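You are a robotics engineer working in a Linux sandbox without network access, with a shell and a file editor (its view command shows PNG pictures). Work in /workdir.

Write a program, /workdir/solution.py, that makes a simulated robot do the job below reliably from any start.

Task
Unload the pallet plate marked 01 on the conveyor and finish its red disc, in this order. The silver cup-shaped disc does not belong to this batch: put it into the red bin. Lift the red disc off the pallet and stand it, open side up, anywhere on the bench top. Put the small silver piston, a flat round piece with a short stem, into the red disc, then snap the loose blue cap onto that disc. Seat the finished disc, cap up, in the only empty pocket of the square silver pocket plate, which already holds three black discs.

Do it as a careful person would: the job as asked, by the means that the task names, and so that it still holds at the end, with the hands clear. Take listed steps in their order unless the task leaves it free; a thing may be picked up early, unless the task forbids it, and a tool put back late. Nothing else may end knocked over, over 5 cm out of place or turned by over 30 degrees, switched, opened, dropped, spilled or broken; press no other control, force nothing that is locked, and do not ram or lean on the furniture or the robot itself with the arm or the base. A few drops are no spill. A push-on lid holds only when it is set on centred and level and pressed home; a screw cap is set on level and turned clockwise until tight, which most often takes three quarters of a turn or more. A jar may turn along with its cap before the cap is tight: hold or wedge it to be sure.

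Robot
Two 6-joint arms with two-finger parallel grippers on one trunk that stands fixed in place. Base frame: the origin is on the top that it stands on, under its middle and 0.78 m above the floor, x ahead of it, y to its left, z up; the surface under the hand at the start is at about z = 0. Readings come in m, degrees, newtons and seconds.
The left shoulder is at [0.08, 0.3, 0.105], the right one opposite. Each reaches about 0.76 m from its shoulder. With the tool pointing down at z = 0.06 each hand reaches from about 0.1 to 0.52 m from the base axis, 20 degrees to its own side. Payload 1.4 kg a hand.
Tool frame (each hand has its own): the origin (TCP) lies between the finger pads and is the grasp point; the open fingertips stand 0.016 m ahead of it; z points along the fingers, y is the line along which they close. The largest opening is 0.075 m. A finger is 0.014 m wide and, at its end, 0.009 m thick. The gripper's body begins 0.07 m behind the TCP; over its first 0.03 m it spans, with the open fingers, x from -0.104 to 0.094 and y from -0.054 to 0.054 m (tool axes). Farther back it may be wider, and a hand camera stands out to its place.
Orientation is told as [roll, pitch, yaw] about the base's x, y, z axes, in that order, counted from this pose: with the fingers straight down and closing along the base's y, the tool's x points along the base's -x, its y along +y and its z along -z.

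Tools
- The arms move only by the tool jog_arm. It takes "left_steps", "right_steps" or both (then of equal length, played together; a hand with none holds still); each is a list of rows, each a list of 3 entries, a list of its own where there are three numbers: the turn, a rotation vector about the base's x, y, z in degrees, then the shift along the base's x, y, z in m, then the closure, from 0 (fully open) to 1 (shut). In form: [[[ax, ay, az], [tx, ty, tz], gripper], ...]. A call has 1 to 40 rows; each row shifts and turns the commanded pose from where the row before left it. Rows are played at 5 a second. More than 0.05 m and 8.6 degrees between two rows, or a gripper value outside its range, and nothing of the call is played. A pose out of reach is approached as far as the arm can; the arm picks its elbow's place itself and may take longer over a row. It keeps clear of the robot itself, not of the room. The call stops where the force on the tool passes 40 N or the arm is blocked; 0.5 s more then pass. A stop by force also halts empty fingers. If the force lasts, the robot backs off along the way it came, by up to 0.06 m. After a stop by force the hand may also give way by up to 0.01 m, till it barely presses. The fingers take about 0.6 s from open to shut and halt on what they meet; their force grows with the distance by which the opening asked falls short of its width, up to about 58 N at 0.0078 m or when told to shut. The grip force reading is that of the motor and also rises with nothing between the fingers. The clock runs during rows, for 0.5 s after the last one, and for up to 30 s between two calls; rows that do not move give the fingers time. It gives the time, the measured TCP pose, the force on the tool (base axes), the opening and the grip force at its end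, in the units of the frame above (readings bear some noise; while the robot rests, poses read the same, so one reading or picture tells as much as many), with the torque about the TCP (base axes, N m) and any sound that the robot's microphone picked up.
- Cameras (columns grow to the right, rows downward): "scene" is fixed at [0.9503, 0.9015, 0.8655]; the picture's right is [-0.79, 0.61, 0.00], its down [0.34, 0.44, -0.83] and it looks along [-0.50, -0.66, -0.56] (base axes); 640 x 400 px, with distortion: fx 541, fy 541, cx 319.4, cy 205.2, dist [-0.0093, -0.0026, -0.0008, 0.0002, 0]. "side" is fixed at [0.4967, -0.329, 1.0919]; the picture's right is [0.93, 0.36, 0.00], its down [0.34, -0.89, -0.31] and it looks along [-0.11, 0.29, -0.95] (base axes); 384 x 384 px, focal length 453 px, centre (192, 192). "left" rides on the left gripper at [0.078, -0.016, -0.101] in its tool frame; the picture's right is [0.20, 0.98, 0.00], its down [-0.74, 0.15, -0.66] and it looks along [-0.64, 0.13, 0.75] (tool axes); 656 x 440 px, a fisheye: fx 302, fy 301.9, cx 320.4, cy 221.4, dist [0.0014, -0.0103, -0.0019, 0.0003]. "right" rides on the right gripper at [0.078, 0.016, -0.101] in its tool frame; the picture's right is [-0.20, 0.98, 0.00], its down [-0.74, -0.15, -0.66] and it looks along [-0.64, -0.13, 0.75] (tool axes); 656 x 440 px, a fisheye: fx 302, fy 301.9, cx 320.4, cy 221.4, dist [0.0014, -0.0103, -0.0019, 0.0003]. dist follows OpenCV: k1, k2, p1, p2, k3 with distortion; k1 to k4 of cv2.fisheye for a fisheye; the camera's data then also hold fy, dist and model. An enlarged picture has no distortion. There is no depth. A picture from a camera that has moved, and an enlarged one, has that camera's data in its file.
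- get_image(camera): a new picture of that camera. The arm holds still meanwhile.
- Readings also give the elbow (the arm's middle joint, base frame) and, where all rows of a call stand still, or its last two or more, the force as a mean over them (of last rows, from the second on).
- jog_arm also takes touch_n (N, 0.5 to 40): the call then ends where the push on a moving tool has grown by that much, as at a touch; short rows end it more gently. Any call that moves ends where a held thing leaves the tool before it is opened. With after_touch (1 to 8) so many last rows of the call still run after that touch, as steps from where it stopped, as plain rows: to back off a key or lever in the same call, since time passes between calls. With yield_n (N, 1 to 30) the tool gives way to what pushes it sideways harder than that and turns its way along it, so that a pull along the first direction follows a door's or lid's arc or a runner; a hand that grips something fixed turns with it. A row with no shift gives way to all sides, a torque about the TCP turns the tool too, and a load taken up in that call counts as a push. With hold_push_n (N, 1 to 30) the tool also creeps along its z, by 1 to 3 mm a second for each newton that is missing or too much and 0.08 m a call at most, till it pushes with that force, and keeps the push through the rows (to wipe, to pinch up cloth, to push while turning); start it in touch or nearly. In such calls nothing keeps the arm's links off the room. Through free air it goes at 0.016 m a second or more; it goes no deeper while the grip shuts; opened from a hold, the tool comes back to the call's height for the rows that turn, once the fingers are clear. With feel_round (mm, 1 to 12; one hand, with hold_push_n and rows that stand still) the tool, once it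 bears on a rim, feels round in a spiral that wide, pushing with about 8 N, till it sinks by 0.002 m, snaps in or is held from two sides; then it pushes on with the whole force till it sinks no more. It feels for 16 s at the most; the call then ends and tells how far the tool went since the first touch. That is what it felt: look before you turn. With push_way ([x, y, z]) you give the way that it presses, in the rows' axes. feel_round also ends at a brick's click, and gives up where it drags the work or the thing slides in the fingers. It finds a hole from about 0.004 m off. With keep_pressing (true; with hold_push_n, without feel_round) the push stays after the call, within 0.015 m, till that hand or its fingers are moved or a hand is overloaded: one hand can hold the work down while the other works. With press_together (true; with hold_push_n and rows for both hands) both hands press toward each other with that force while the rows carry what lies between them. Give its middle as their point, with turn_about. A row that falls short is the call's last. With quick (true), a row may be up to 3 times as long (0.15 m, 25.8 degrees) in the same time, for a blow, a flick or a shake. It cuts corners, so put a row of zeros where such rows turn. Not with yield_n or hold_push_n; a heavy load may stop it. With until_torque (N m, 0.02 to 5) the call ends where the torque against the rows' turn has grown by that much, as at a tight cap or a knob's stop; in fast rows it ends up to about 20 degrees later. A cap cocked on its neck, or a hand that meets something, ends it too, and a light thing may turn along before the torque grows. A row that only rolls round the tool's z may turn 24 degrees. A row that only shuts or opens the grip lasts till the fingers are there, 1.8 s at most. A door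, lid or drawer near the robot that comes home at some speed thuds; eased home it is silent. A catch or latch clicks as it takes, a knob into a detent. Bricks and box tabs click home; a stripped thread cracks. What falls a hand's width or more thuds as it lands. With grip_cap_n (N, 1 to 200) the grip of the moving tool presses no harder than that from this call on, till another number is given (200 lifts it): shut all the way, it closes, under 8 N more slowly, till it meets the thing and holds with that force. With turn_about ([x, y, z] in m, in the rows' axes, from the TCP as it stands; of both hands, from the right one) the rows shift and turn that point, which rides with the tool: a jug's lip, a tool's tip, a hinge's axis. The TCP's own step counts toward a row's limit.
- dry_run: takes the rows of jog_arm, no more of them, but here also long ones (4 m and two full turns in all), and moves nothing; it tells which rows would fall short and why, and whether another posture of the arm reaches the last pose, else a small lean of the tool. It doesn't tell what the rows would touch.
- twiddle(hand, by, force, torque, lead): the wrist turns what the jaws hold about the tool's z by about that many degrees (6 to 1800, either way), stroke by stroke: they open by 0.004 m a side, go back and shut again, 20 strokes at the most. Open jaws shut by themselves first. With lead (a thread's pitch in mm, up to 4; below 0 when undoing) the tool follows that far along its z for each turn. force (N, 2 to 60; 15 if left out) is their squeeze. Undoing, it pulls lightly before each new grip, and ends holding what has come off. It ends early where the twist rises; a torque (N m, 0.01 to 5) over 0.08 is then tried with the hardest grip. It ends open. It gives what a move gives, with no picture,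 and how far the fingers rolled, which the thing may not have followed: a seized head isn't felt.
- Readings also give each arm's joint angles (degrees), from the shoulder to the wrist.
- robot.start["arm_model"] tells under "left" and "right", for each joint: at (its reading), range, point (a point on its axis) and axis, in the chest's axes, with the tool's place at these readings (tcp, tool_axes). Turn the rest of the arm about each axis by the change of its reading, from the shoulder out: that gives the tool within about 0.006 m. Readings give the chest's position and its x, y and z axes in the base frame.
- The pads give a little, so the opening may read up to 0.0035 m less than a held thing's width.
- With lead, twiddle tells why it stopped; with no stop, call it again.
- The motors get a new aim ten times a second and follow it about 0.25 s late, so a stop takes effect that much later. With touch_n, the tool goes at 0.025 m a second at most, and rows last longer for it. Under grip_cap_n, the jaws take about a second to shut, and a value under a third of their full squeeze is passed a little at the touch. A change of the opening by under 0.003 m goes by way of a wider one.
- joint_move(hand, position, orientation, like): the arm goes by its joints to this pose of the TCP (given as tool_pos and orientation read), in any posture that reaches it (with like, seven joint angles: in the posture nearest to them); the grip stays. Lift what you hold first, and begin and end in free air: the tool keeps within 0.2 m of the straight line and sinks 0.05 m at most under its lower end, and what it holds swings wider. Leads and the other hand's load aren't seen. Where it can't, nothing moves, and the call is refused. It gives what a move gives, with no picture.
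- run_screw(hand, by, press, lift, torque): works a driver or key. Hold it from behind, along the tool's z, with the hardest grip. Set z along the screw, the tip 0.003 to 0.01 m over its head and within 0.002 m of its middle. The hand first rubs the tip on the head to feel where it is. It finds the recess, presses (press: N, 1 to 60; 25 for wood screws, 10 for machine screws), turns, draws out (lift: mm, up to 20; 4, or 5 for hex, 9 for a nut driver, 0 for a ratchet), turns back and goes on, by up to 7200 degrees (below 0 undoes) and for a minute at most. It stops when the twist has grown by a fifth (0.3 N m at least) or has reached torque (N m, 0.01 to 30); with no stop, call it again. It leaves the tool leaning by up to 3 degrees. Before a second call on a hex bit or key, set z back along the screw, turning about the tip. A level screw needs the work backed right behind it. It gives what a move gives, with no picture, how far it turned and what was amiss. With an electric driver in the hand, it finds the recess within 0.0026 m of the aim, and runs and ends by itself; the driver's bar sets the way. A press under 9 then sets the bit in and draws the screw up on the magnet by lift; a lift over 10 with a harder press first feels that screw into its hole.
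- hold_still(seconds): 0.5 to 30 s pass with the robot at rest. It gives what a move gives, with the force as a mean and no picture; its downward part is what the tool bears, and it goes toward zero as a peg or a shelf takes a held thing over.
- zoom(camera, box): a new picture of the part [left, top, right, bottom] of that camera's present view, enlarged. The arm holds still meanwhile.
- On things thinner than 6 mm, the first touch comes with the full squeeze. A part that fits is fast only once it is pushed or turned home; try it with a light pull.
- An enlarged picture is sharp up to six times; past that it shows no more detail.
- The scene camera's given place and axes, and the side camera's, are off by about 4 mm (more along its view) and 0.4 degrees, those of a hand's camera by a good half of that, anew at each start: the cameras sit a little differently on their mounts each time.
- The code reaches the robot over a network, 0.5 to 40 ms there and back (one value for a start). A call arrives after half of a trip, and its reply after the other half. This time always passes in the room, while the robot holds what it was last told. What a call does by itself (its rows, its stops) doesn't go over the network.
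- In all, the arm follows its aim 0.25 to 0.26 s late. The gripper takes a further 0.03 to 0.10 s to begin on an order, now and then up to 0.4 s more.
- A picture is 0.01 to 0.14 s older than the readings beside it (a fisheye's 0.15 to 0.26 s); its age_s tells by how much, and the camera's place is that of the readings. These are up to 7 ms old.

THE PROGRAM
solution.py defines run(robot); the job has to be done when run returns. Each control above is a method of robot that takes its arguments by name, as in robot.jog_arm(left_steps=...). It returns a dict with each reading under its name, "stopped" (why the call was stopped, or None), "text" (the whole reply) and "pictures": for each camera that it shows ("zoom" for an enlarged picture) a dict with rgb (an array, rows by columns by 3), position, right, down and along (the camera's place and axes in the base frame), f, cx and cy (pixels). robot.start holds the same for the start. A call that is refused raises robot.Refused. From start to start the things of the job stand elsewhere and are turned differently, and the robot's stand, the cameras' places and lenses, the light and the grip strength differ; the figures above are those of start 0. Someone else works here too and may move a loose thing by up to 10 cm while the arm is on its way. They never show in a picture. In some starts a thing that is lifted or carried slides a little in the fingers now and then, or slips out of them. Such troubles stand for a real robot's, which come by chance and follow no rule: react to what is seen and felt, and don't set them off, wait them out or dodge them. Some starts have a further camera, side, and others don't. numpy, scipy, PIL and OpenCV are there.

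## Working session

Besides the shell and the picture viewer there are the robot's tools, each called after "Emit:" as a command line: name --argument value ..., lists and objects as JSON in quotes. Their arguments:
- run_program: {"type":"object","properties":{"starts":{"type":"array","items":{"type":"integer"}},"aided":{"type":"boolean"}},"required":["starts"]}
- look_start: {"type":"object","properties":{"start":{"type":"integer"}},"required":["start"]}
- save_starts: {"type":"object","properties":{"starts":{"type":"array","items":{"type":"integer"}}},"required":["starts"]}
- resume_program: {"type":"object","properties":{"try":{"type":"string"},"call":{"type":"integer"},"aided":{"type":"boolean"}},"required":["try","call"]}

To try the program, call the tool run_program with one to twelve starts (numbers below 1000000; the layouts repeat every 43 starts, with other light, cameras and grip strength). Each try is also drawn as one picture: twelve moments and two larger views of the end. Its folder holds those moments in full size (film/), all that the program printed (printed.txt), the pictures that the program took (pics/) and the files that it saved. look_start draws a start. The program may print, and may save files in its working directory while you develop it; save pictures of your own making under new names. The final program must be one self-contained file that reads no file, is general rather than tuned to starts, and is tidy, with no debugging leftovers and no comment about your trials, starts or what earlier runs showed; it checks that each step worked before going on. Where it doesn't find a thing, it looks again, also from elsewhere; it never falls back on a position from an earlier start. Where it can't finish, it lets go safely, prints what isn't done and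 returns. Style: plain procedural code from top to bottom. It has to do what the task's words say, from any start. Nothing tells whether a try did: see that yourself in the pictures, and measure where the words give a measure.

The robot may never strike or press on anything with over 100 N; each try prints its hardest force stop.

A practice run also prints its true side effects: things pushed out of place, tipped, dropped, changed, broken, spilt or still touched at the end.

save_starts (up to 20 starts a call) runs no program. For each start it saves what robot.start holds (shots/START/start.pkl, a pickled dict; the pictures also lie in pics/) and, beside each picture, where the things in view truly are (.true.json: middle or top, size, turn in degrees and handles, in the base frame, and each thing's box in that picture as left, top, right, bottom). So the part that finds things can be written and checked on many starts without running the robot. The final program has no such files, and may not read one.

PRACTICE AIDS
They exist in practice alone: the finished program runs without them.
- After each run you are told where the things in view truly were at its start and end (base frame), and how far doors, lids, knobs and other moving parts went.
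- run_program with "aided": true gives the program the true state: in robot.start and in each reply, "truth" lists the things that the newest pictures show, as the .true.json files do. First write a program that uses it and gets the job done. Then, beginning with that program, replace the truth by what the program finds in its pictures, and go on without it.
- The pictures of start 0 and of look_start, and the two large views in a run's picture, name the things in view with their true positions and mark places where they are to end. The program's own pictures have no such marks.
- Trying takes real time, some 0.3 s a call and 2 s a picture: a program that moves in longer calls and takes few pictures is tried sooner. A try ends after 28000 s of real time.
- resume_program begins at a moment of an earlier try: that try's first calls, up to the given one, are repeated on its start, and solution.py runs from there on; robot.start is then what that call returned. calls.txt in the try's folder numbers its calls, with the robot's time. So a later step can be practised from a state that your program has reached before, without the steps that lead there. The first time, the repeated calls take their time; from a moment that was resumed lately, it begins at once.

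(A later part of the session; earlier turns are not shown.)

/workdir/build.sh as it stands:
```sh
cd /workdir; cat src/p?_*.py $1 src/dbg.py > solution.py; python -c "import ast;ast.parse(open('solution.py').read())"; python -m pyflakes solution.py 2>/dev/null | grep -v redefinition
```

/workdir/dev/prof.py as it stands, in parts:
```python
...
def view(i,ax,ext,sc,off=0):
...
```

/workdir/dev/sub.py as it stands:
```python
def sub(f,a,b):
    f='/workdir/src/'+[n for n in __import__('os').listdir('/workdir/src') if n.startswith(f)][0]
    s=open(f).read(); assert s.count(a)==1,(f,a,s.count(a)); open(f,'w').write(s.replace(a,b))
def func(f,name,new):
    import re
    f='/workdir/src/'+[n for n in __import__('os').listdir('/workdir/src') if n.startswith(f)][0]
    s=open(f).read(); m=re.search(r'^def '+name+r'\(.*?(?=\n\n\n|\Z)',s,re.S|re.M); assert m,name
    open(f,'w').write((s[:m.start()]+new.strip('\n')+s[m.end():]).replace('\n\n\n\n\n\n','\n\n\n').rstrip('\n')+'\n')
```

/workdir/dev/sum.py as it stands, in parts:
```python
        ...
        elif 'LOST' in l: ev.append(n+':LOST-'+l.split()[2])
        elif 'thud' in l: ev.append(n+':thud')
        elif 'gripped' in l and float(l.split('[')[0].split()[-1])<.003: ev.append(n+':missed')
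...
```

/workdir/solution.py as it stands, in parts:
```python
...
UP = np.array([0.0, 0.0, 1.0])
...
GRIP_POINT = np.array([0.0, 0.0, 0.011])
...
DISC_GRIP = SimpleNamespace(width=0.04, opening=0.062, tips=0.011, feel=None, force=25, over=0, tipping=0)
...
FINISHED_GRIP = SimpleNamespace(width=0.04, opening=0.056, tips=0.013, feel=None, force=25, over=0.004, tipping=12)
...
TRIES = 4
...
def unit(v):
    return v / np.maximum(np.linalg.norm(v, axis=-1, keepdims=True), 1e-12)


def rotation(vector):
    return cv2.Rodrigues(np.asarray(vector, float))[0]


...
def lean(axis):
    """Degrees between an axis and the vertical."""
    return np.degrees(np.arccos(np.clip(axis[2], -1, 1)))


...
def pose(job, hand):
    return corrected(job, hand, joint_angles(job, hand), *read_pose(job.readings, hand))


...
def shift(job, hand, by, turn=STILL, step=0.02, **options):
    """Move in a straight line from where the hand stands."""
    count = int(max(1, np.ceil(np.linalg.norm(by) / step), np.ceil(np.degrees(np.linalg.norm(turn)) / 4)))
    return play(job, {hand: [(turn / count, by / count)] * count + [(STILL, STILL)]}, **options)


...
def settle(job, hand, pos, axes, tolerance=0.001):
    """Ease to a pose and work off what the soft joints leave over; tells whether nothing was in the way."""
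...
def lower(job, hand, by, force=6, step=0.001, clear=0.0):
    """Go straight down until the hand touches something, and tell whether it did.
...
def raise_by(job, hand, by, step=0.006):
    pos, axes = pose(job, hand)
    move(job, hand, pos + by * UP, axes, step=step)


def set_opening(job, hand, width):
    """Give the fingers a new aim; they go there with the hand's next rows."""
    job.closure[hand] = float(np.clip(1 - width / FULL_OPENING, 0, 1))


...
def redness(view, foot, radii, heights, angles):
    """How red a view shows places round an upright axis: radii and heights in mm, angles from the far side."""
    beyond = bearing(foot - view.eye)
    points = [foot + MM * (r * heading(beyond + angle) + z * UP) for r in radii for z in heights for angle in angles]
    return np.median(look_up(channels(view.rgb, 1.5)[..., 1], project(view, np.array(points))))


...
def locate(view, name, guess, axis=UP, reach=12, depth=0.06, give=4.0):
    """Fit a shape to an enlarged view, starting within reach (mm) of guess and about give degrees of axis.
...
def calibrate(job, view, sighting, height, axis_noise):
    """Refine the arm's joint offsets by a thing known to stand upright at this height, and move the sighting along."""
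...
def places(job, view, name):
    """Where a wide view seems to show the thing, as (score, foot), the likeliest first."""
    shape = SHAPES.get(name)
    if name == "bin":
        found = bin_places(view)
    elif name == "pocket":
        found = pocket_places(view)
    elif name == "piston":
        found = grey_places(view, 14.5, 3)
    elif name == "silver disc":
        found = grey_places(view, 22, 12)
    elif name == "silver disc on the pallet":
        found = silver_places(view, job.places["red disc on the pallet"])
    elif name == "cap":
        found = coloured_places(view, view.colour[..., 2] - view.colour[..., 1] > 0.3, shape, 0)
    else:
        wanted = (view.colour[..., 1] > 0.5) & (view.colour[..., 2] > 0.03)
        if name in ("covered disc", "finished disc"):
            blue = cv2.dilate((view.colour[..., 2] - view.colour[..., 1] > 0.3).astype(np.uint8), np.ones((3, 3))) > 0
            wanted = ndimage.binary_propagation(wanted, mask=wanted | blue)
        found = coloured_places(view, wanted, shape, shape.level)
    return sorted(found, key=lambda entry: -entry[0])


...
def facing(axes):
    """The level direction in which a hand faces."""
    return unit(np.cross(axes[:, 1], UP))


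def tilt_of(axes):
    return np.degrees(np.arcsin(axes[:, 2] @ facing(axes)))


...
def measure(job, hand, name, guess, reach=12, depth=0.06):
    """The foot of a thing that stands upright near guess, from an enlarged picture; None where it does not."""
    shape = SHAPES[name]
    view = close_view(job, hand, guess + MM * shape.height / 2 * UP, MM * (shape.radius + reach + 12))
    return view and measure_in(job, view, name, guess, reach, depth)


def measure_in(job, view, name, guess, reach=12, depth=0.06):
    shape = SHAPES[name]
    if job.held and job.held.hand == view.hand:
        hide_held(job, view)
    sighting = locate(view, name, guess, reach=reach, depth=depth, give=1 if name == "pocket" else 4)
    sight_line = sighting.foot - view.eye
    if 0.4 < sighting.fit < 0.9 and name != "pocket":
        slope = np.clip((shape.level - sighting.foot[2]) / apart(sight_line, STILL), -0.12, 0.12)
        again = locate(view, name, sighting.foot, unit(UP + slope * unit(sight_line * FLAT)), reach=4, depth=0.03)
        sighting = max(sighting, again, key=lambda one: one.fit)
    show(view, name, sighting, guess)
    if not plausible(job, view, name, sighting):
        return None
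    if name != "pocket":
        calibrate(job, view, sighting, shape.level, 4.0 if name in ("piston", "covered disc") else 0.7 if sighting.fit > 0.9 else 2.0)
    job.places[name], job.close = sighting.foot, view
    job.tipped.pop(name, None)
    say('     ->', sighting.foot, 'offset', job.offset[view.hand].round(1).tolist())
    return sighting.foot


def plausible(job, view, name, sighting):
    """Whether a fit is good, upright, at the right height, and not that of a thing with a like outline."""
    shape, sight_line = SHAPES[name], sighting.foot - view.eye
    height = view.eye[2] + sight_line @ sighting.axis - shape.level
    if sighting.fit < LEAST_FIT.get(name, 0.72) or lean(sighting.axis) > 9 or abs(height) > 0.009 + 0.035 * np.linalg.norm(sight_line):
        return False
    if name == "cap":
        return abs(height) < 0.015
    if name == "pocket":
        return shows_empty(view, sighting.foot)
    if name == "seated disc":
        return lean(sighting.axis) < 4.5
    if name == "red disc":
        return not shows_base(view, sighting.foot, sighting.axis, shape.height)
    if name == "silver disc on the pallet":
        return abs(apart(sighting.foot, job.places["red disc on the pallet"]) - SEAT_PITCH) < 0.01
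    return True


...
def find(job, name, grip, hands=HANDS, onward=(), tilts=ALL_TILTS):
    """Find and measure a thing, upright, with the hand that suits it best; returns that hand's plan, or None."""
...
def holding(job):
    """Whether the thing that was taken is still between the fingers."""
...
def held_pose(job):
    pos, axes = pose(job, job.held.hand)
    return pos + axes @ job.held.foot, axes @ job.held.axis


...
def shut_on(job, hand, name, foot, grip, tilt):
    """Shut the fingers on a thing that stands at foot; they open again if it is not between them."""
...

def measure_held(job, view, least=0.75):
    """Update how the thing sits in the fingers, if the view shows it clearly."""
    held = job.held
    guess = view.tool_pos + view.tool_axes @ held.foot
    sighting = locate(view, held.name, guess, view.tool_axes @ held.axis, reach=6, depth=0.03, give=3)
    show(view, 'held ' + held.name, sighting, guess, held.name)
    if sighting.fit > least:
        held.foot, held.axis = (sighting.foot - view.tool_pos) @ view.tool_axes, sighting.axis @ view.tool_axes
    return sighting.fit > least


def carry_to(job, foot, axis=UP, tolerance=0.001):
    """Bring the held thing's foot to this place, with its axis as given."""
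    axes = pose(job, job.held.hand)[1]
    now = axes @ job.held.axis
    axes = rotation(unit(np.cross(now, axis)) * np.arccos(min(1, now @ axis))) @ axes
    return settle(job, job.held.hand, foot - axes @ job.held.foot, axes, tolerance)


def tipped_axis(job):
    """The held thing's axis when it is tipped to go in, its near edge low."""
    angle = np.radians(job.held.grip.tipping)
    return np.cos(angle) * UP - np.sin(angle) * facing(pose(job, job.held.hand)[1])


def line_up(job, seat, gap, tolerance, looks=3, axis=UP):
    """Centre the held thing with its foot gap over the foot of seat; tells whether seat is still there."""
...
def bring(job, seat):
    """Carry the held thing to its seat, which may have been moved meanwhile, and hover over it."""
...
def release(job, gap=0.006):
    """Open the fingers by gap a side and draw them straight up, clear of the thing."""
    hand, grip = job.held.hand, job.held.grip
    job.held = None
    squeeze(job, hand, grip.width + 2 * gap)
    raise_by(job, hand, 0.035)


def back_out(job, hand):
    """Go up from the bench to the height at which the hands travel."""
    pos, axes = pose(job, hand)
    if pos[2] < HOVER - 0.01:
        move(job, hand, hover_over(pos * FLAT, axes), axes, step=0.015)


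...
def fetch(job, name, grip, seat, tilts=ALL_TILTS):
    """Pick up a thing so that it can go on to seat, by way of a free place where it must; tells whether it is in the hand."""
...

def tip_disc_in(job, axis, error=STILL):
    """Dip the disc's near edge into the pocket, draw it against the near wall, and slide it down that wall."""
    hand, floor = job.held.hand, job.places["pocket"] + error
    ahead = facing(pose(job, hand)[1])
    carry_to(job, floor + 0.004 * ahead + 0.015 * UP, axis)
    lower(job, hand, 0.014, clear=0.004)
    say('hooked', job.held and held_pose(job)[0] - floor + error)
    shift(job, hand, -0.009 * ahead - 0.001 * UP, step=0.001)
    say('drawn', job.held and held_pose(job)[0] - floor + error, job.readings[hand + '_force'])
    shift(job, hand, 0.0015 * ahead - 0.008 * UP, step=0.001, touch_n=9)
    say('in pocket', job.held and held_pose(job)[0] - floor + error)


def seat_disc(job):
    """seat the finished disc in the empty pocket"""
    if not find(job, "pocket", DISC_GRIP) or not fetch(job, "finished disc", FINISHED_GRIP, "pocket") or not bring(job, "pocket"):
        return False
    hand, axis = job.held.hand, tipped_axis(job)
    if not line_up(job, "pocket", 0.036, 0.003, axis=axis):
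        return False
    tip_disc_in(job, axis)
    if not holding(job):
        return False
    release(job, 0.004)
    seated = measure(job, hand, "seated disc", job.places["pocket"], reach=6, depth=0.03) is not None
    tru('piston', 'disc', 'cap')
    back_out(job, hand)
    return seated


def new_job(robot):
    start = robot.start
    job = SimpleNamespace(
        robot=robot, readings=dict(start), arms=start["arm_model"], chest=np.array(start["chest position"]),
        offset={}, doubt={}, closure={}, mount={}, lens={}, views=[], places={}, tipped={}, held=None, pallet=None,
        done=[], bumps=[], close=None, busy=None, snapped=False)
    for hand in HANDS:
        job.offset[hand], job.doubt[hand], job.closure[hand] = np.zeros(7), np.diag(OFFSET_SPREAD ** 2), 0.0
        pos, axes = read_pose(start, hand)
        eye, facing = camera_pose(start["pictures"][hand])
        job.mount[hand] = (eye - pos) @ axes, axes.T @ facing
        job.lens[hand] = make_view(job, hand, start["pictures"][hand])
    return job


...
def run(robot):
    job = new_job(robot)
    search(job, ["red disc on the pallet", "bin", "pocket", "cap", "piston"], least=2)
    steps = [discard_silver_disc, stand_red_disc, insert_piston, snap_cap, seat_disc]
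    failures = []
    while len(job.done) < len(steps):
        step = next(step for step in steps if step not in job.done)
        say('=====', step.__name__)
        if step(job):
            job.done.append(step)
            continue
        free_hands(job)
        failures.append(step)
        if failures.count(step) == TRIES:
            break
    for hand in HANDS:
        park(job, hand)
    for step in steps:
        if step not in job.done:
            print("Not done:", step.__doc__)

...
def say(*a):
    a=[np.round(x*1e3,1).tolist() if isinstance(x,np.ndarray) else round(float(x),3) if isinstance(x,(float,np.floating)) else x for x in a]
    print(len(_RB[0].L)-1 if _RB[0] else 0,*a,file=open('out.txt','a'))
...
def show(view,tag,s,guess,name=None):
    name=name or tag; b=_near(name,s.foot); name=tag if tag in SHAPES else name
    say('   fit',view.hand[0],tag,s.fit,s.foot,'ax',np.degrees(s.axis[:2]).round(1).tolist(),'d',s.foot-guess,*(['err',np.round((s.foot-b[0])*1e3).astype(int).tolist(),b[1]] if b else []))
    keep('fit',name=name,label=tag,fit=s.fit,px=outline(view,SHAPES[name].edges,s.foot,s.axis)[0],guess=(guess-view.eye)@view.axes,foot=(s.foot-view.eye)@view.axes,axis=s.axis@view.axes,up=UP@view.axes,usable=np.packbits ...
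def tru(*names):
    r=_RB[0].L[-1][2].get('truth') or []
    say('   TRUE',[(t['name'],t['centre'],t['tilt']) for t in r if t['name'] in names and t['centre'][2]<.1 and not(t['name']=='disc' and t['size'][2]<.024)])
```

View /workdir/tmp/a.png

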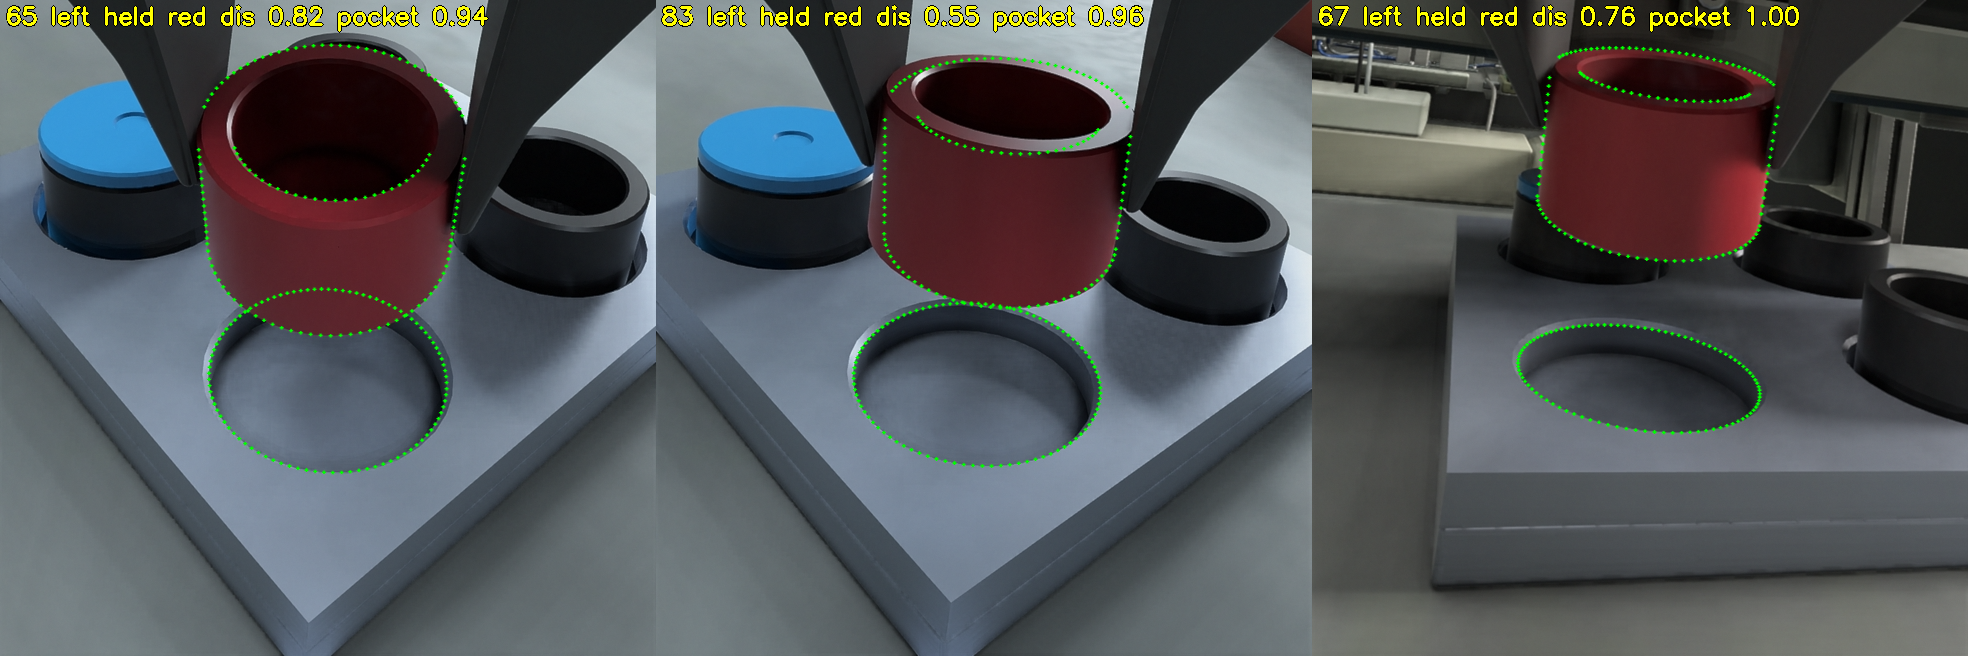

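```bash
cd /workdir; cat > tmp/e.py <<'E'
exec(open('/workdir/dev/sub.py').read())
sub('p5','''    if name != "pocket":
        calibrate(job, view, sighting, shape.level, 4.0 if name in ("piston", "covered disc") else 0.7 if sighting.fit > 0.9 else 2.0)
''','''    if name == "pocket":
        # Its soft rim tells its distance poorly, so its known height counts too: the more, the steeper the view.
        look = unit(sight_line)
        sighting.foot += look * look[2] * (shape.level - sighting.foot[2]) / (look[2] ** 2 + 0.25)
    else:
        calibrate(job, view, sighting, shape.level, 4.0 if name in ("piston", "covered disc") else 0.7 if sighting.fit > 0.9 else 2.0)
''')
sub('p5','''        return lean(sighting.axis) < 4.5
''','''        low, high = (redness(view, sighting.foot, [20], [level], range(150, 211, 10)) for level in (1.5, 14))
        say('   seated', low, high, height * 1e3, lean(sighting.axis))
        return lean(sighting.axis) < 4.5 and (low < 0.6 * high or height < 0.003)
''')
func('p6','measure_held','''
def measure_held(job, view, least=0.75):
    """Update how the thing sits in the fingers, between which it may have slid or swung, if the view shows it clearly."""
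    held, best = job.held, None
    for swing in (0, -9, 9, -18, 18):
        turn = rotation([0, np.radians(swing), 0])
        guess = view.tool_pos + view.tool_axes @ (GRIP_POINT + turn @ (held.foot - GRIP_POINT))
        sighting = locate(view, held.name, guess, view.tool_axes @ turn @ held.axis, reach=6, depth=0.03, give=3)
        if not best or sighting.fit > best.fit + 0.1:
            best = sighting
        if best.fit > 0.8:
            break
    show(view, 'held ' + held.name, best, guess, held.name)
    if best.fit > least:
        held.foot, held.axis = (best.foot - view.tool_pos) @ view.tool_axes, best.axis @ view.tool_axes
''')
func('p7','tip_disc_in','''
def tip_disc_in(job, axis):
    """Dip the disc's near edge into the pocket, draw it against the near wall, and slide it down that wall."""
    hand, floor = job.held.hand, job.places["pocket"]
    ahead = facing(pose(job, hand)[1])
    carry_to(job, floor + 0.005 * ahead + 0.015 * UP, axis)
    lower(job, hand, 0.014, clear=0.004)
    say('hooked', job.held and held_pose(job)[0] - floor)
    shift(job, hand, -0.0105 * ahead - 0.001 * UP, step=0.001)
    shift(job, hand, 0.0015 * ahead - 0.008 * UP, step=0.001, touch_n=9)
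    say('in pocket', job.held and held_pose(job)[0] - floor)
''')
func('p7','seat_disc','''
def seat_disc(job):
    """seat the finished disc in the empty pocket"""
    if not find(job, "pocket", DISC_GRIP) or not fetch(job, "finished disc", FINISHED_GRIP, "pocket") or not bring(job, "pocket"):
        return False
    hand, axis = job.held.hand, tipped_axis(job)
    if not line_up(job, "pocket", 0.036, 0.003, axis=axis):
        return False
    tip_disc_in(job, axis)
    if not holding(job):
        return False
    (pos, axes), floor = pose(job, hand), job.places["pocket"]
    release(job, 0.004)
    seated = measure(job, hand, "seated disc", floor, reach=8) is not None
    back_out(job, hand)
    seated = seated or measure(job, hand, "seated disc", floor, reach=8) is not None
    tru('piston', 'disc', 'cap')
    if not seated and job.failures.count(seat_disc) < TRIES - 1:
        set_opening(job, hand, FINISHED_GRIP.opening)
        if settle(job, hand, pos + 0.035 * UP, axes, 0.002) and settle(job, hand, pos + 0.003 * UP, axes, 0.002):
            shut_on(job, hand, "finished disc", floor + 0.005 * UP, FINISHED_GRIP, tilt_of(axes))
        raise_by(job, hand, 0.035)
    return seated
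''')
sub('p9','done=[], bumps=[]','done=[], failures=[], bumps=[]')
sub('p9','''    failures = []
''','')
sub('p9','''        failures.append(step)
        if failures.count(step) == TRIES:''','''        job.failures.append(step)
        if job.failures.count(step) == TRIES:''')
E
python tmp/e.py; sed -i "s/elif 'thud' in l/elif 'BUMP' in l: ev.append(n+':BUMP-'+l.split()[2])\n        elif 'thud' in l/" dev/sum.py; sh build.sh; python -c "import ast;ast.parse(open('solution.py').read())"
```

```text
(no output)
```

Emit:
run_program --starts '[27,3,28,12,31,39,17,32]' --aided true

```text
start 27: the program ran to its end; ended at 294 s after 218 calls; force stops 0; side effects: none; picture: runs/026_start27/film.png
truly, at the start (base frame, m): disc middle [0.564, -0.365, 0.161], turned 0.0 degrees; rejects bin middle [0.186, -0.616, 0.025], turned -124.0 degrees; disc middle [0.564, -0.239, 0.161], turned 0.0 degrees; work bench top [0.225, 0.05, 0.0], turned 0.0 degrees; piston middle [0.221, -0.058, 0.008], turned 180.0 degrees; silver plate second pocket top [0.289, -0.227, 0.008], turned 0.0 degrees; pallet gate middle [0.471, 0.3, 0.135], slid to 0.0 (shut 0.0, open 0.024); destination switch middle [0.443, 0.203, 0.064], turned to -45.0 degrees (shut -45.0, open 45.0); main switch middle [0.496, 0.203, 0.064], turned to 90.0 degrees (shut 0.0, open 90.0); measure button middle [0.336, 0.41, 0.027], slid to -0.0 (shut 0.0, open 0.004); cap middle [0.192, -0.42, 0.004], turned 0.0 degrees; belt speed dial middle [0.441, 0.135, 0.064], turned to 0.0 degrees (shut -45.0, open 45.0); disc tray middle [0.265, 0.2, 0.008], turned 0.0 degrees; conveyor start button middle [0.432, 0.088, 0.06], slid to -0.0 (shut 0.0, open 0.004); conveyor stop button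 middle [0.432, 0.049, 0.06], slid to -0.0 (shut 0.0, open 0.004); emergency stop middle [0.49, 0.049, 0.081], slid to 0.0 (shut 0.0, open 0.008)
truly, at the end (base frame, m): disc middle [0.191, -0.62, 0.016], turned -61.0 degrees; rejects bin middle [0.186, -0.616, 0.025], turned -124.0 degrees; disc middle [0.289, -0.228, 0.021], turned 9.0 degrees; work bench top [0.225, 0.05, 0.0], turned 0.0 degrees; piston middle [0.289, -0.229, 0.021], turned 130.0 degrees; silver plate second pocket top [0.289, -0.227, 0.008], turned 0.0 degrees; measure button middle [0.336, 0.41, 0.027], slid to -0.0 (shut 0.0, open 0.004); disc middle [0.289, -0.293, 0.019], turned 0.0 degrees; press ram middle [0.4, 0.6, 0.195], slid to 0.0 (shut 0.0, open 0.066); disc middle [0.355, -0.293, 0.019], turned 0.0 degrees; press lever middle [0.435, 0.555, 0.32], turned to -0.0 degrees (shut 0.0, open 90.0); cap middle [0.289, -0.228, 0.033], turned 59.0 degrees; pocket plate middle [0.322, -0.26, 0.008], turned 0.0 degrees; pallet gate middle [0.471, 0.3, 0.135], slid to 0.0 (shut 0.0, open 0.024); cap middle [0.355, -0.227, 0.031], turned 0.0 degrees; disc middle [0.355, -0.227, 0.019], turned 0.0 degrees
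truly, parts that move: pallet gate slides from 0 (shut) to 24 (open) mm: 0 at the start, 0 to 0 on the way, 0 at the end; destination switch turns from -45 (shut) to 45 (open) degrees: -45 at the start, -45 to -45 on the way, -45 at the end; main switch turns from 0 (shut) to 90 (open) degrees: 90 at the start, 90 to 90 on the way, 90 at the end; measure button slides from 0 (shut) to 4 (open) mm: -0 at the start, -0 to -0 on the way, -0 at the end; belt speed dial turns from -45 (shut) to 45 (open) degrees: 0 at the start, 0 to 0 on the way, 0 at the end; conveyor start button slides from 0 (shut) to 4 (open) mm: -0 at the start, -0 to -0 on the way, -0 at the end; conveyor stop button slides from 0 (shut) to 4 (open) mm: -0 at the start, -0 to -0 on the way, -0 at the end; emergency stop slides from 0 (shut) to 8 (open) mm: 0 at the start, 0 to 0 on the way, 0 at the end

start 3: the program ran to its end; ended at 280 s after 177 calls; force stops 0; side effects: none; picture: runs/026_start3/film.png
truly, at the start (base frame, m): disc middle [0.564, -0.165, 0.161], turned 0.0 degrees; rejects bin middle [0.567, -0.34, 0.025], turned 0.0 degrees; disc middle [0.564, -0.039, 0.161], turned 0.0 degrees; work bench top [0.225, 0.25, 0.0], turned 0.0 degrees; piston middle [0.414, 0.201, 0.008], turned 81.0 degrees; silver plate second pocket top [0.544, -0.027, 0.008], turned 0.0 degrees; conveyor start button middle [0.432, 0.288, 0.06], slid to -0.0 (shut 0.0, open 0.004); belt speed dial middle [0.441, 0.335, 0.064], turned to 0.0 degrees (shut -45.0, open 45.0); conveyor stop button middle [0.432, 0.249, 0.06], slid to -0.0 (shut 0.0, open 0.004); emergency stop middle [0.49, 0.249, 0.081], slid to 0.0 (shut 0.0, open 0.008); destination switch middle [0.443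, 0.403, 0.064], turned to -45.0 degrees (shut -45.0, open 45.0); cap middle [0.447, -0.22, 0.004], turned 0.0 degrees; main switch middle [0.496, 0.403, 0.064], turned to 90.0 degrees (shut 0.0, open 90.0); disc tray middle [0.265, 0.4, 0.008], turned 0.0 degrees; pallet gate middle [0.471, 0.5, 0.135], slid to 0.0 (shut 0.0, open 0.024); disc middle [0.544, -0.093, 0.019], turned 0.0 degrees
truly, at the end (base frame, m): disc middle [0.556, -0.352, 0.016], turned -39.0 degrees; rejects bin middle [0.566, -0.347, 0.025], turned -1.0 degrees; disc middle [0.288, -0.001, 0.013], turned 26.0 degrees; work bench top [0.225, 0.25, 0.0], turned 0.0 degrees; piston middle [0.414, 0.201, 0.008], turned 81.0 degrees; silver plate second pocket top [0.544, -0.027, 0.008], turned 0.0 degrees; disc tray middle [0.265, 0.4, 0.008], turned 0.0 degrees; destination switch middle [0.443, 0.403, 0.064], turned to -45.0 degrees (shut -45.0, open 45.0); pallet gate middle [0.471, 0.5, 0.135], slid to 0.0 (shut 0.0, open 0.024); measure button middle [0.336, 0.61, 0.027], slid to -0.0 (shut 0.0, open 0.004); belt speed dial middle [0.441, 0.335, 0.064], turned to 0.0 degrees (shut -45.0, open 45.0); conveyor start button middle [0.432, 0.288, 0.06], slid to -0.0 (shut 0.0, open 0.004); main switch middle [0.496, 0.403, 0.064], turned to 90.0 degrees (shut 0.0, open 90.0); conveyor stop button middle [0.432, 0.249, 0.06], slid to -0.0 (shut 0.0, open 0.004); emergency stop middle [0.49, 0.249, 0.081], slid to 0.0 (shut 0.0, open 0.008); cap middle [0.447, -0.22, 0.004], turned 0.0 degrees
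truly, parts that move: conveyor start button slides from 0 (shut) to 4 (open) mm: -0 at the start, -0 to -0 on the way, -0 at the end; belt speed dial turns from -45 (shut) to 45 (open) degrees: 0 at the start, 0 to 0 on the way, 0 at the end; conveyor stop button slides from 0 (shut) to 4 (open) mm: -0 at the start, -0 to -0 on the way, -0 at the end; emergency stop slides from 0 (shut) to 8 (open) mm: 0 at the start, 0 to 0 on the way, 0 at the end; destination switch turns from -45 (shut) to 45 (open) degrees: -45 at the start, -45 to -45 on the way, -45 at the end; main switch turns from 0 (shut) to 90 (open) degrees: 90 at the start, 90 to 90 on the way, 90 at the end; pallet gate slides from 0 (shut) to 24 (open) mm: 0 at the start, 0 to 0 on the way, 0 at the end; measure button slides from 0 (shut) to 4 (open) mm: -0 at the start, -0 to -0 on the way, -0 at the end
Not done: put the piston into the red disc
Not done: snap the loose cap onto the red disc
Not done: seat the finished disc in the empty pocket

start 28: the program ran to its end; ended at 262 s after 193 calls; force stops 0; side effects: none; picture: runs/026_start28/film.png
truly, at the start (base frame, m): disc middle [0.564, -0.015, 0.161], turned 0.0 degrees; rejects bin middle [0.405, -0.27, 0.025], turned 131.0 degrees; disc middle [0.564, 0.111, 0.161], turned 0.0 degrees; work bench top [0.225, 0.4, 0.0], turned 0.0 degrees; piston middle [0.318, 0.094, 0.008], turned 139.0 degrees; silver plate second pocket top [0.347, 0.021, 0.008], turned 0.0 degrees; conveyor stop button middle [0.432, 0.399, 0.06], slid to -0.0 (shut 0.0, open 0.004); emergency stop middle [0.49, 0.399, 0.081], slid to 0.0 (shut 0.0, open 0.008); conveyor start button middle [0.432, 0.438, 0.06], slid to -0.0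 (shut 0.0, open 0.004); belt speed dial middle [0.441, 0.485, 0.064], turned to 0.0 degrees (shut -45.0, open 45.0); parts scale middle [0.588, -0.35, 0.009], turned 0.0 degrees; cap middle [0.25, -0.172, 0.004], turned 0.0 degrees; destination switch middle [0.443, 0.553, 0.064], turned to -45.0 degrees (shut -45.0, open 45.0); disc middle [0.413, -0.045, 0.019], turned 0.0 degrees; disc middle [0.347, -0.045, 0.019], turned 0.0 degrees; main switch middle [0.496, 0.553, 0.064], turned to 90.0 degrees (shut 0.0, open 90.0)
truly, at the end (base frame, m): disc middle [0.393, -0.261, 0.016], turned -39.0 degrees; rejects bin middle [0.405, -0.27, 0.025], turned 131.0 degrees; disc middle [0.346, 0.022, 0.021], turned -25.0 degrees; work bench top [0.225, 0.4, 0.0], turned 0.0 degrees; piston middle [0.346, 0.022, 0.021], turned 126.0 degrees; silver plate second pocket top [0.347, 0.021, 0.008], turned 0.0 degrees; disc tray middle [0.265, 0.55, 0.008], turned 0.0 degrees; destination switch middle [0.443, 0.553, 0.064], turned to -45.0 degrees (shut -45.0, open 45.0); pallet gate middle [0.471, 0.65, 0.135], slid to 0.0 (shut 0.0, open 0.024); parts scale middle [0.588, -0.35, 0.009], turned 0.0 degrees; parts scale tare button middle [0.64, -0.412, 0.019], slid to -0.0 (shut 0.0, open 0.002); disc middle [0.347, -0.045, 0.019], turned 0.0 degrees
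truly, parts that move: conveyor stop button slides from 0 (shut) to 4 (open) mm: -0 at the start, -0 to -0 on the way, -0 at the end; emergency stop slides from 0 (shut) to 8 (open) mm: 0 at the start, 0 to 0 on the way, 0 at the end; conveyor start button slides from 0 (shut) to 4 (open) mm: -0 at the start, -0 to -0 on the way, -0 at the end; belt speed dial turns from -45 (shut) to 45 (open) degrees: 0 at the start, 0 to 0 on the way, 0 at the end; destination switch turns from -45 (shut) to 45 (open) degrees: -45 at the start, -45 to -45 on the way, -45 at the end; main switch turns from 0 (shut) to 90 (open) degrees: 90 at the start, 90 to 90 on the way, 90 at the end; parts scale tare button slides from 0 (shut) to 2 (open) mm: -0 at the start, -0 to -0 on the way, -0 at the end; pallet gate slides from 0 (shut) to 24 (open) mm: 0 at the start, 0 to 0 on the way, 0 at the end

start 12: the program ran to its end; ended at 487 s after 338 calls; force stops 0; side effects: none; picture: runs/026_start12/film.png
truly, at the start (base frame, m): disc middle [0.514, -0.215, 0.161], turned 0.0 degrees; rejects bin middle [0.401, -0.179, 0.025], turned -56.0 degrees; disc middle [0.514, -0.089, 0.161], turned 0.0 degrees; work bench top [0.175, 0.2, 0.0], turned 0.0 degrees; piston middle [0.185, 0.092, 0.008], turned 66.0 degrees; silver plate second pocket top [0.297, 0.096, 0.008], turned 0.0 degrees; belt speed dial middle [0.391, 0.285, 0.064], turned to 0.0 degrees (shut -45.0, open 45.0); destination switch middle [0.393, 0.353, 0.064], turned to -45.0 degrees (shut -45.0, open 45.0); conveyor start button middle [0.382, 0.238, 0.06], slid to -0.0 (shut 0.0, open 0.004); main switch middle [0.446, 0.353, 0.064], turned to 90.0 degrees (shut 0.0, open 90.0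); emergency stop middle [0.44, 0.199, 0.081], slid to 0.0 (shut 0.0, open 0.008); conveyor stop button middle [0.382, 0.199, 0.06], slid to -0.0 (shut 0.0, open 0.004); pallet gate middle [0.421, 0.45, 0.135], slid to 0.0 (shut 0.0, open 0.024); pallet plate middle [0.545, -0.152, 0.13], turned 0.0 degrees; cap middle [0.363, 0.096, 0.031], turned 0.0 degrees; disc tray middle [0.215, 0.35, 0.008], turned 0.0 degrees
truly, at the end (base frame, m): disc middle [0.396, -0.174, 0.016], turned 88.0 degrees; rejects bin middle [0.401, -0.179, 0.025], turned -56.0 degrees; disc middle [0.296, 0.096, 0.021], turned 35.0 degrees; work bench top [0.175, 0.2, 0.0], turned 0.0 degrees; piston middle [0.295, 0.095, 0.021], turned 38.0 degrees; silver plate second pocket top [0.297, 0.096, 0.008], turned 0.0 degrees; pallet gate middle [0.421, 0.45, 0.135], slid to 0.0 (shut 0.0, open 0.024); disc tray middle [0.215, 0.35, 0.008], turned 0.0 degrees; measure button middle [0.286, 0.56, 0.027], slid to -0.0 (shut 0.0, open 0.004); destination switch middle [0.393, 0.353, 0.064], turned to -45.0 degrees (shut -45.0, open 45.0); belt speed dial middle [0.391, 0.285, 0.064], turned to 0.0 degrees (shut -45.0, open 45.0); main switch middle [0.446, 0.353, 0.064], turned to 90.0 degrees (shut 0.0, open 90.0); conveyor start button middle [0.382, 0.238, 0.06], slid to -0.0 (shut 0.0, open 0.004); conveyor stop button middle [0.382, 0.199, 0.06], slid to -0.0 (shut 0.0, open 0.004); press lever middle [0.385, 0.705, 0.32], turned to -0.0 degrees (shut 0.0, open 90.0); press ram middle [0.35, 0.75, 0.195], slid to 0.0 (shut 0.0, open 0.066)
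truly, parts that move: belt speed dial turns from -45 (shut) to 45 (open) degrees: 0 at the start, 0 to 0 on the way, 0 at the end; destination switch turns from -45 (shut) to 45 (open) degrees: -45 at the start, -45 to -45 on the way, -45 at the end; conveyor start button slides from 0 (shut) to 4 (open) mm: -0 at the start, -0 to -0 on the way, -0 at the end; main switch turns from 0 (shut) to 90 (open) degrees: 90 at the start, 90 to 90 on the way, 90 at the end; emergency stop slides from 0 (shut) to 8 (open) mm: 0 at the start, 0 to 0 on the way, 0 at the end; conveyor stop button slides from 0 (shut) to 4 (open) mm: -0 at the start, -0 to -0 on the way, -0 at the end; pallet gate slides from 0 (shut) to 24 (open) mm: 0 at the start, 0 to 0 on the way, 0 at the end; measure button slides from 0 (shut) to 4 (open) mm: -0 at the start, -0 to -0 on the way, -0 at the end

start 31: the program ran to its end; ended at 169 s after 109 calls; force stops 0; side effects: none; picture: runs/026_start31/film.png
truly, at the start (base frame, m): disc middle [0.564, -0.065, 0.161], turned 0.0 degrees; rejects bin middle [0.359, -0.246, 0.025], turned 118.0 degrees; disc middle [0.564, 0.061, 0.161], turned 0.0 degrees; work bench top [0.225, 0.35, 0.0], turned 0.0 degrees; piston middle [0.392, 0.299, 0.008], turned -96.0 degrees; silver plate second pocket top [0.347, 0.205, 0.008], turned 0.0 degrees; conveyor stop button middle [0.432, 0.349, 0.06], slid to -0.0 (shut 0.0, open 0.004); emergency stop middle [0.49, 0.349, 0.081], slid to 0.0 (shut 0.0, open 0.008); conveyor start button middle [0.432, 0.388, 0.06], slid to -0.0 (shut 0.0, open 0.004); cap middle [0.413, 0.205, 0.031], turned 0.0 degrees; disc middle [0.413, 0.205, 0.019], turned 0.0 degrees; belt speed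 dial middle [0.441, 0.435, 0.064], turned to 0.0 degrees (shut -45.0, open 45.0); pocket plate middle [0.38, 0.172, 0.008], turned 0.0 degrees; disc middle [0.413, 0.139, 0.019], turned 0.0 degrees; disc middle [0.347, 0.139, 0.019], turned 0.0 degrees; destination switch middle [0.443, 0.503, 0.064], turned to -45.0 degrees (shut -45.0, open 45.0)
truly, at the end (base frame, m): disc middle [0.344, -0.247, 0.016], turned -29.0 degrees; rejects bin middle [0.359, -0.246, 0.025], turned 118.0 degrees; disc middle [0.182, -0.076, 0.013], turned 57.0 degrees; work bench top [0.225, 0.35, 0.0], turned 0.0 degrees; piston middle [0.392, 0.299, 0.008], turned -96.0 degrees; silver plate second pocket top [0.347, 0.205, 0.008], turned 0.0 degrees; disc tray middle [0.265, 0.5, 0.008], turned 0.0 degrees; belt speed dial middle [0.441, 0.435, 0.064], turned to 0.0 degrees (shut -45.0, open 45.0); conveyor start button middle [0.432, 0.388, 0.06], slid to -0.0 (shut 0.0, open 0.004); destination switch middle [0.443, 0.503, 0.064], turned to -45.0 degrees (shut -45.0, open 45.0); conveyor stop button middle [0.432, 0.349, 0.06], slid to -0.0 (shut 0.0, open 0.004); pallet gate middle [0.471, 0.6, 0.135], slid to 0.0 (shut 0.0, open 0.024); emergency stop middle [0.49, 0.349, 0.081], slid to 0.0 (shut 0.0, open 0.008); main switch middle [0.496, 0.503, 0.064], turned to 90.0 degrees (shut 0.0, open 90.0); cap middle [0.413, 0.205, 0.031], turned 0.0 degrees; disc middle [0.413, 0.205, 0.019], turned 0.0 degrees
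truly, parts that move: conveyor stop button slides from 0 (shut) to 4 (open) mm: -0 at the start, -0 to -0 on the way, -0 at the end; emergency stop slides from 0 (shut) to 8 (open) mm: 0 at the start, 0 to 0 on the way, 0 at the end; conveyor start button slides from 0 (shut) to 4 (open) mm: -0 at the start, -0 to -0 on the way, -0 at the end; belt speed dial turns from -45 (shut) to 45 (open) degrees: 0 at the start, 0 to 0 on the way, 0 at the end; destination switch turns from -45 (shut) to 45 (open) degrees: -45 at the start, -45 to -45 on the way, -45 at the end; pallet gate slides from 0 (shut) to 24 (open) mm: 0 at the start, 0 to 0 on the way, 0 at the end; main switch turns from 0 (shut) to 90 (open) degrees: 90 at the start, 90 to 90 on the way, 90 at the end; measure button slides from 0 (shut) to 4 (open) mm: -0 at the start, -0 to -0 on the way, -0 at the end
Not done: put the piston into the red disc
Not done: snap the loose cap onto the red disc
Not done: seat the finished disc in the empty pocket

start 39: the program ran to its end; ended at 251 s after 222 calls; force stops 0; side effects: none; picture: runs/026_start39/film.png
truly, at the start (base frame, m): disc middle [0.564, -0.015, 0.161], turned 0.0 degrees; rejects bin middle [0.39, -0.117, 0.025], turned 22.0 degrees; disc middle [0.564, 0.111, 0.161], turned 0.0 degrees; work bench top [0.225, 0.4, 0.0], turned 0.0 degrees; piston middle [0.131, 0.204, 0.008], turned -79.0 degrees; silver plate second pocket top [0.31, 0.123, 0.008], turned 0.0 degrees; conveyor stop button middle [0.432, 0.399, 0.06], slid to -0.0 (shut 0.0, open 0.004); emergency stop middle [0.49, 0.399, 0.081], slid to 0.0 (shut 0.0, open 0.008); conveyor start button middle [0.432, 0.438, 0.06], slid to -0.0 (shut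 0.0, open 0.004); cap middle [0.376, 0.123, 0.031], turned 0.0 degrees; belt speed dial middle [0.441, 0.485, 0.064], turned to 0.0 degrees (shut -45.0, open 45.0); disc middle [0.376, 0.123, 0.019], turned 0.0 degrees; parts scale middle [0.588, -0.35, 0.009], turned 0.0 degrees; pocket plate middle [0.343, 0.09, 0.008], turned 0.0 degrees; destination switch middle [0.443, 0.553, 0.064], turned to -45.0 degrees (shut -45.0, open 45.0); disc middle [0.376, 0.057, 0.019], turned 0.0 degrees
truly, at the end (base frame, m): disc middle [0.38, -0.125, 0.016], turned -1.0 degrees; rejects bin middle [0.39, -0.115, 0.025], turned 22.0 degrees; disc middle [0.197, 0.023, 0.013], turned -41.0 degrees; work bench top [0.225, 0.4, 0.0], turned 0.0 degrees; piston middle [0.131, 0.204, 0.008], turned -79.0 degrees; silver plate second pocket top [0.31, 0.123, 0.008], turned 0.0 degrees; disc tray middle [0.265, 0.55, 0.008], turned 0.0 degrees; conveyor start button middle [0.432, 0.438, 0.06], slid to -0.0 (shut 0.0, open 0.004); conveyor stop button middle [0.432, 0.399, 0.06], slid to -0.0 (shut 0.0, open 0.004); belt speed dial middle [0.441, 0.485, 0.064], turned to 0.0 degrees (shut -45.0, open 45.0); destination switch middle [0.443, 0.553, 0.064], turned to -45.0 degrees (shut -45.0, open 45.0); emergency stop middle [0.49, 0.399, 0.081], slid to 0.0 (shut 0.0, open 0.008); main switch middle [0.496, 0.553, 0.064], turned to 90.0 degrees (shut 0.0, open 90.0); pallet gate middle [0.471, 0.65, 0.135], slid to 0.0 (shut 0.0, open 0.024); measure button middle [0.336, 0.76, 0.027], slid to -0.0 (shut 0.0, open 0.004); cap middle [0.376, 0.123, 0.031], turned 0.0 degrees
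truly, parts that move: conveyor stop button slides from 0 (shut) to 4 (open) mm: -0 at the start, -0 to -0 on the way, -0 at the end; emergency stop slides from 0 (shut) to 8 (open) mm: 0 at the start, 0 to 0 on the way, 0 at the end; conveyor start button slides from 0 (shut) to 4 (open) mm: -0 at the start, -0 to -0 on the way, -0 at the end; belt speed dial turns from -45 (shut) to 45 (open) degrees: 0 at the start, 0 to 0 on the way, 0 at the end; destination switch turns from -45 (shut) to 45 (open) degrees: -45 at the start, -45 to -45 on the way, -45 at the end; parts scale tare button slides from 0 (shut) to 2 (open) mm: -0 at the start, -0 to -0 on the way, -0 at the end; main switch turns from 0 (shut) to 90 (open) degrees: 90 at the start, 90 to 90 on the way, 90 at the end; pallet gate slides from 0 (shut) to 24 (open) mm: 0 at the start, 0 to 0 on the way, 0 at the end
Not done: put the piston into the red disc
Not done: snap the loose cap onto the red disc
Not done: seat the finished disc in the empty pocket

start 17: the program ran to its end; ended at 234 s after 176 calls; force stops 0; side effects: none; picture: runs/026_start17/film.png
truly, at the start (base frame, m): disc middle [0.564, -0.265, 0.161], turned 0.0 degrees; rejects bin middle [0.224, -0.336, 0.025], turned 110.0 degrees; disc middle [0.564, -0.139, 0.161], turned 0.0 degrees; work bench top [0.225, 0.15, 0.0], turned 0.0 degrees; piston middle [0.162, 0.093, 0.008], turned 163.0 degrees; silver plate second pocket top [0.347, -0.009, 0.008], turned 0.0 degrees; destination switch middle [0.443, 0.303, 0.064], turned to -45.0 degrees (shut -45.0, open 45.0); belt speed dial middle [0.441, 0.235, 0.064], turned to 0.0 degrees (shut -45.0, open 45.0); main switch middle [0.496,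 0.303, 0.064], turned to 90.0 degrees (shut 0.0, open 90.0); pallet gate middle [0.471, 0.4, 0.135], slid to 0.0 (shut 0.0, open 0.024); conveyor start button middle [0.432, 0.188, 0.06], slid to -0.0 (shut 0.0, open 0.004); conveyor stop button middle [0.432, 0.149, 0.06], slid to -0.0 (shut 0.0, open 0.004); disc tray middle [0.265, 0.3, 0.008], turned 0.0 degrees; emergency stop middle [0.49, 0.149, 0.081], slid to 0.0 (shut 0.0, open 0.008); cap middle [0.25, -0.202, 0.004], turned 0.0 degrees; pallet plate middle [0.595, -0.202, 0.13], turned 0.0 degrees
truly, at the end (base frame, m): disc middle [0.212, -0.342, 0.016], turned 26.0 degrees; rejects bin middle [0.224, -0.336, 0.025], turned 110.0 degrees; disc middle [0.346, -0.01, 0.021], turned 30.0 degrees; work bench top [0.225, 0.15, 0.0], turned 0.0 degrees; piston middle [0.346, -0.01, 0.021], turned 131.0 degrees; silver plate second pocket top [0.347, -0.009, 0.008], turned 0.0 degrees; measure button middle [0.336, 0.51, 0.027], slid to -0.0 (shut 0.0, open 0.004); disc tray middle [0.265, 0.3, 0.008], turned 0.0 degrees; pallet gate middle [0.471, 0.4, 0.135], slid to 0.0 (shut 0.0, open 0.024); destination switch middle [0.443, 0.303, 0.064], turned to -45.0 degrees (shut -45.0, open 45.0); press ram middle [0.4, 0.7, 0.195], slid to 0.0 (shut 0.0, open 0.066); press lever middle [0.435, 0.655, 0.32], turned to -0.0 degrees (shut 0.0, open 90.0); belt speed dial middle [0.441, 0.235, 0.064], turned to 0.0 degrees (shut -45.0, open 45.0); main switch middle [0.496, 0.303, 0.064], turned to 90.0 degrees (shut 0.0, open 90.0); conveyor start button middle [0.432, 0.188, 0.06], slid to -0.0 (shut 0.0, open 0.004); conveyor stop button middle [0.432, 0.149, 0.06], slid to -0.0 (shut 0.0, open 0.004)
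truly, parts that move: destination switch turns from -45 (shut) to 45 (open) degrees: -45 at the start, -45 to -45 on the way, -45 at the end; belt speed dial turns from -45 (shut) to 45 (open) degrees: 0 at the start, 0 to 0 on the way, 0 at the end; main switch turns from 0 (shut) to 90 (open) degrees: 90 at the start, 90 to 90 on the way, 90 at the end; pallet gate slides from 0 (shut) to 24 (open) mm: 0 at the start, 0 to 0 on the way, 0 at the end; conveyor start button slides from 0 (shut) to 4 (open) mm: -0 at the start, -0 to -0 on the way, -0 at the end; conveyor stop button slides from 0 (shut) to 4 (open) mm: -0 at the start, -0 to -0 on the way, -0 at the end; emergency stop slides from 0 (shut) to 8 (open) mm: 0 at the start, 0 to 0 on the way, 0 at the end; measure button slides from 0 (shut) to 4 (open) mm: -0 at the start, -0 to -0 on the way, -0 at the end

start 32: the program ran to its end; ended at 253 s after 183 calls; force stops 0; side effects: none; picture: runs/026_start32/film.png
truly, at the start (base frame, m): disc middle [0.564, -0.015, 0.161], turned 0.0 degrees; rejects bin middle [0.472, -0.187, 0.025], turned 12.0 degrees; disc middle [0.564, 0.111, 0.161], turned 0.0 degrees; work bench top [0.225, 0.4, 0.0], turned 0.0 degrees; piston middle [0.386, 0.242, 0.008], turned -141.0 degrees; silver plate second pocket top [0.517, 0.123, 0.008], turned 0.0 degrees; conveyor stop button middle [0.432, 0.399, 0.06], slid to -0.0 (shut 0.0, open 0.004); emergency stop middle [0.49, 0.399, 0.081], slid to 0.0 (shut 0.0, open 0.008); conveyor start button middle [0.432, 0.438, 0.06], slid to -0.0 (shut 0.0, open 0.004); belt speed dial middle [0.441, 0.485, 0.064], turned to 0.0 degrees (shut -45.0, open 45.0); parts scale middle [0.588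, -0.35, 0.009], turned 0.0 degrees; cap middle [0.42, -0.07, 0.004], turned 0.0 degrees; destination switch middle [0.443, 0.553, 0.064], turned to -45.0 degrees (shut -45.0, open 45.0); cap middle [0.583, 0.123, 0.031], turned 0.0 degrees; disc middle [0.583, 0.123, 0.019], turned 0.0 degrees; main switch middle [0.496, 0.553, 0.064], turned to 90.0 degrees (shut 0.0, open 90.0)
truly, at the end (base frame, m): disc middle [0.464, -0.186, 0.016], turned -15.0 degrees; rejects bin middle [0.472, -0.187, 0.025], turned 12.0 degrees; disc middle [0.518, 0.123, 0.021], turned -8.0 degrees; work bench top [0.225, 0.4, 0.0], turned 0.0 degrees; piston middle [0.518, 0.123, 0.021], turned -153.0 degrees; silver plate second pocket top [0.517, 0.123, 0.008], turned 0.0 degrees; disc tray middle [0.265, 0.55, 0.008], turned 0.0 degrees; conveyor start button middle [0.432, 0.438, 0.06], slid to -0.0 (shut 0.0, open 0.004); conveyor stop button middle [0.432, 0.399, 0.06], slid to -0.0 (shut 0.0, open 0.004); belt speed dial middle [0.441, 0.485, 0.064], turned to 0.0 degrees (shut -45.0, open 45.0); destination switch middle [0.443, 0.553, 0.064], turned to -45.0 degrees (shut -45.0, open 45.0); emergency stop middle [0.49, 0.399, 0.081], slid to 0.0 (shut 0.0, open 0.008); main switch middle [0.496, 0.553, 0.064], turned to 90.0 degrees (shut 0.0, open 90.0); pallet gate middle [0.471, 0.65, 0.135], slid to 0.0 (shut 0.0, open 0.024); measure button middle [0.336, 0.76, 0.027], slid to -0.0 (shut 0.0, open 0.004); parts scale middle [0.588, -0.35, 0.009], turned 0.0 degrees
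truly, parts that move: conveyor stop button slides from 0 (shut) to 4 (open) mm: -0 at the start, -0 to -0 on the way, -0 at the end; emergency stop slides from 0 (shut) to 8 (open) mm: 0 at the start, 0 to 0 on the way, 0 at the end; conveyor start button slides from 0 (shut) to 4 (open) mm: -0 at the start, -0 to -0 on the way, -0 at the end; belt speed dial turns from -45 (shut) to 45 (open) degrees: 0 at the start, 0 to 0 on the way, 0 at the end; destination switch turns from -45 (shut) to 45 (open) degrees: -45 at the start, -45 to -45 on the way, -45 at the end; main switch turns from 0 (shut) to 90 (open) degrees: 90 at the start, 90 to 90 on the way, 90 at the end; parts scale tare button slides from 0 (shut) to 2 (open) mm: -0 at the start, -0 to -0 on the way, -0 at the end; pallet gate slides from 0 (shut) to 24 (open) mm: 0 at the start, 0 to 0 on the way, 0 at the end
```

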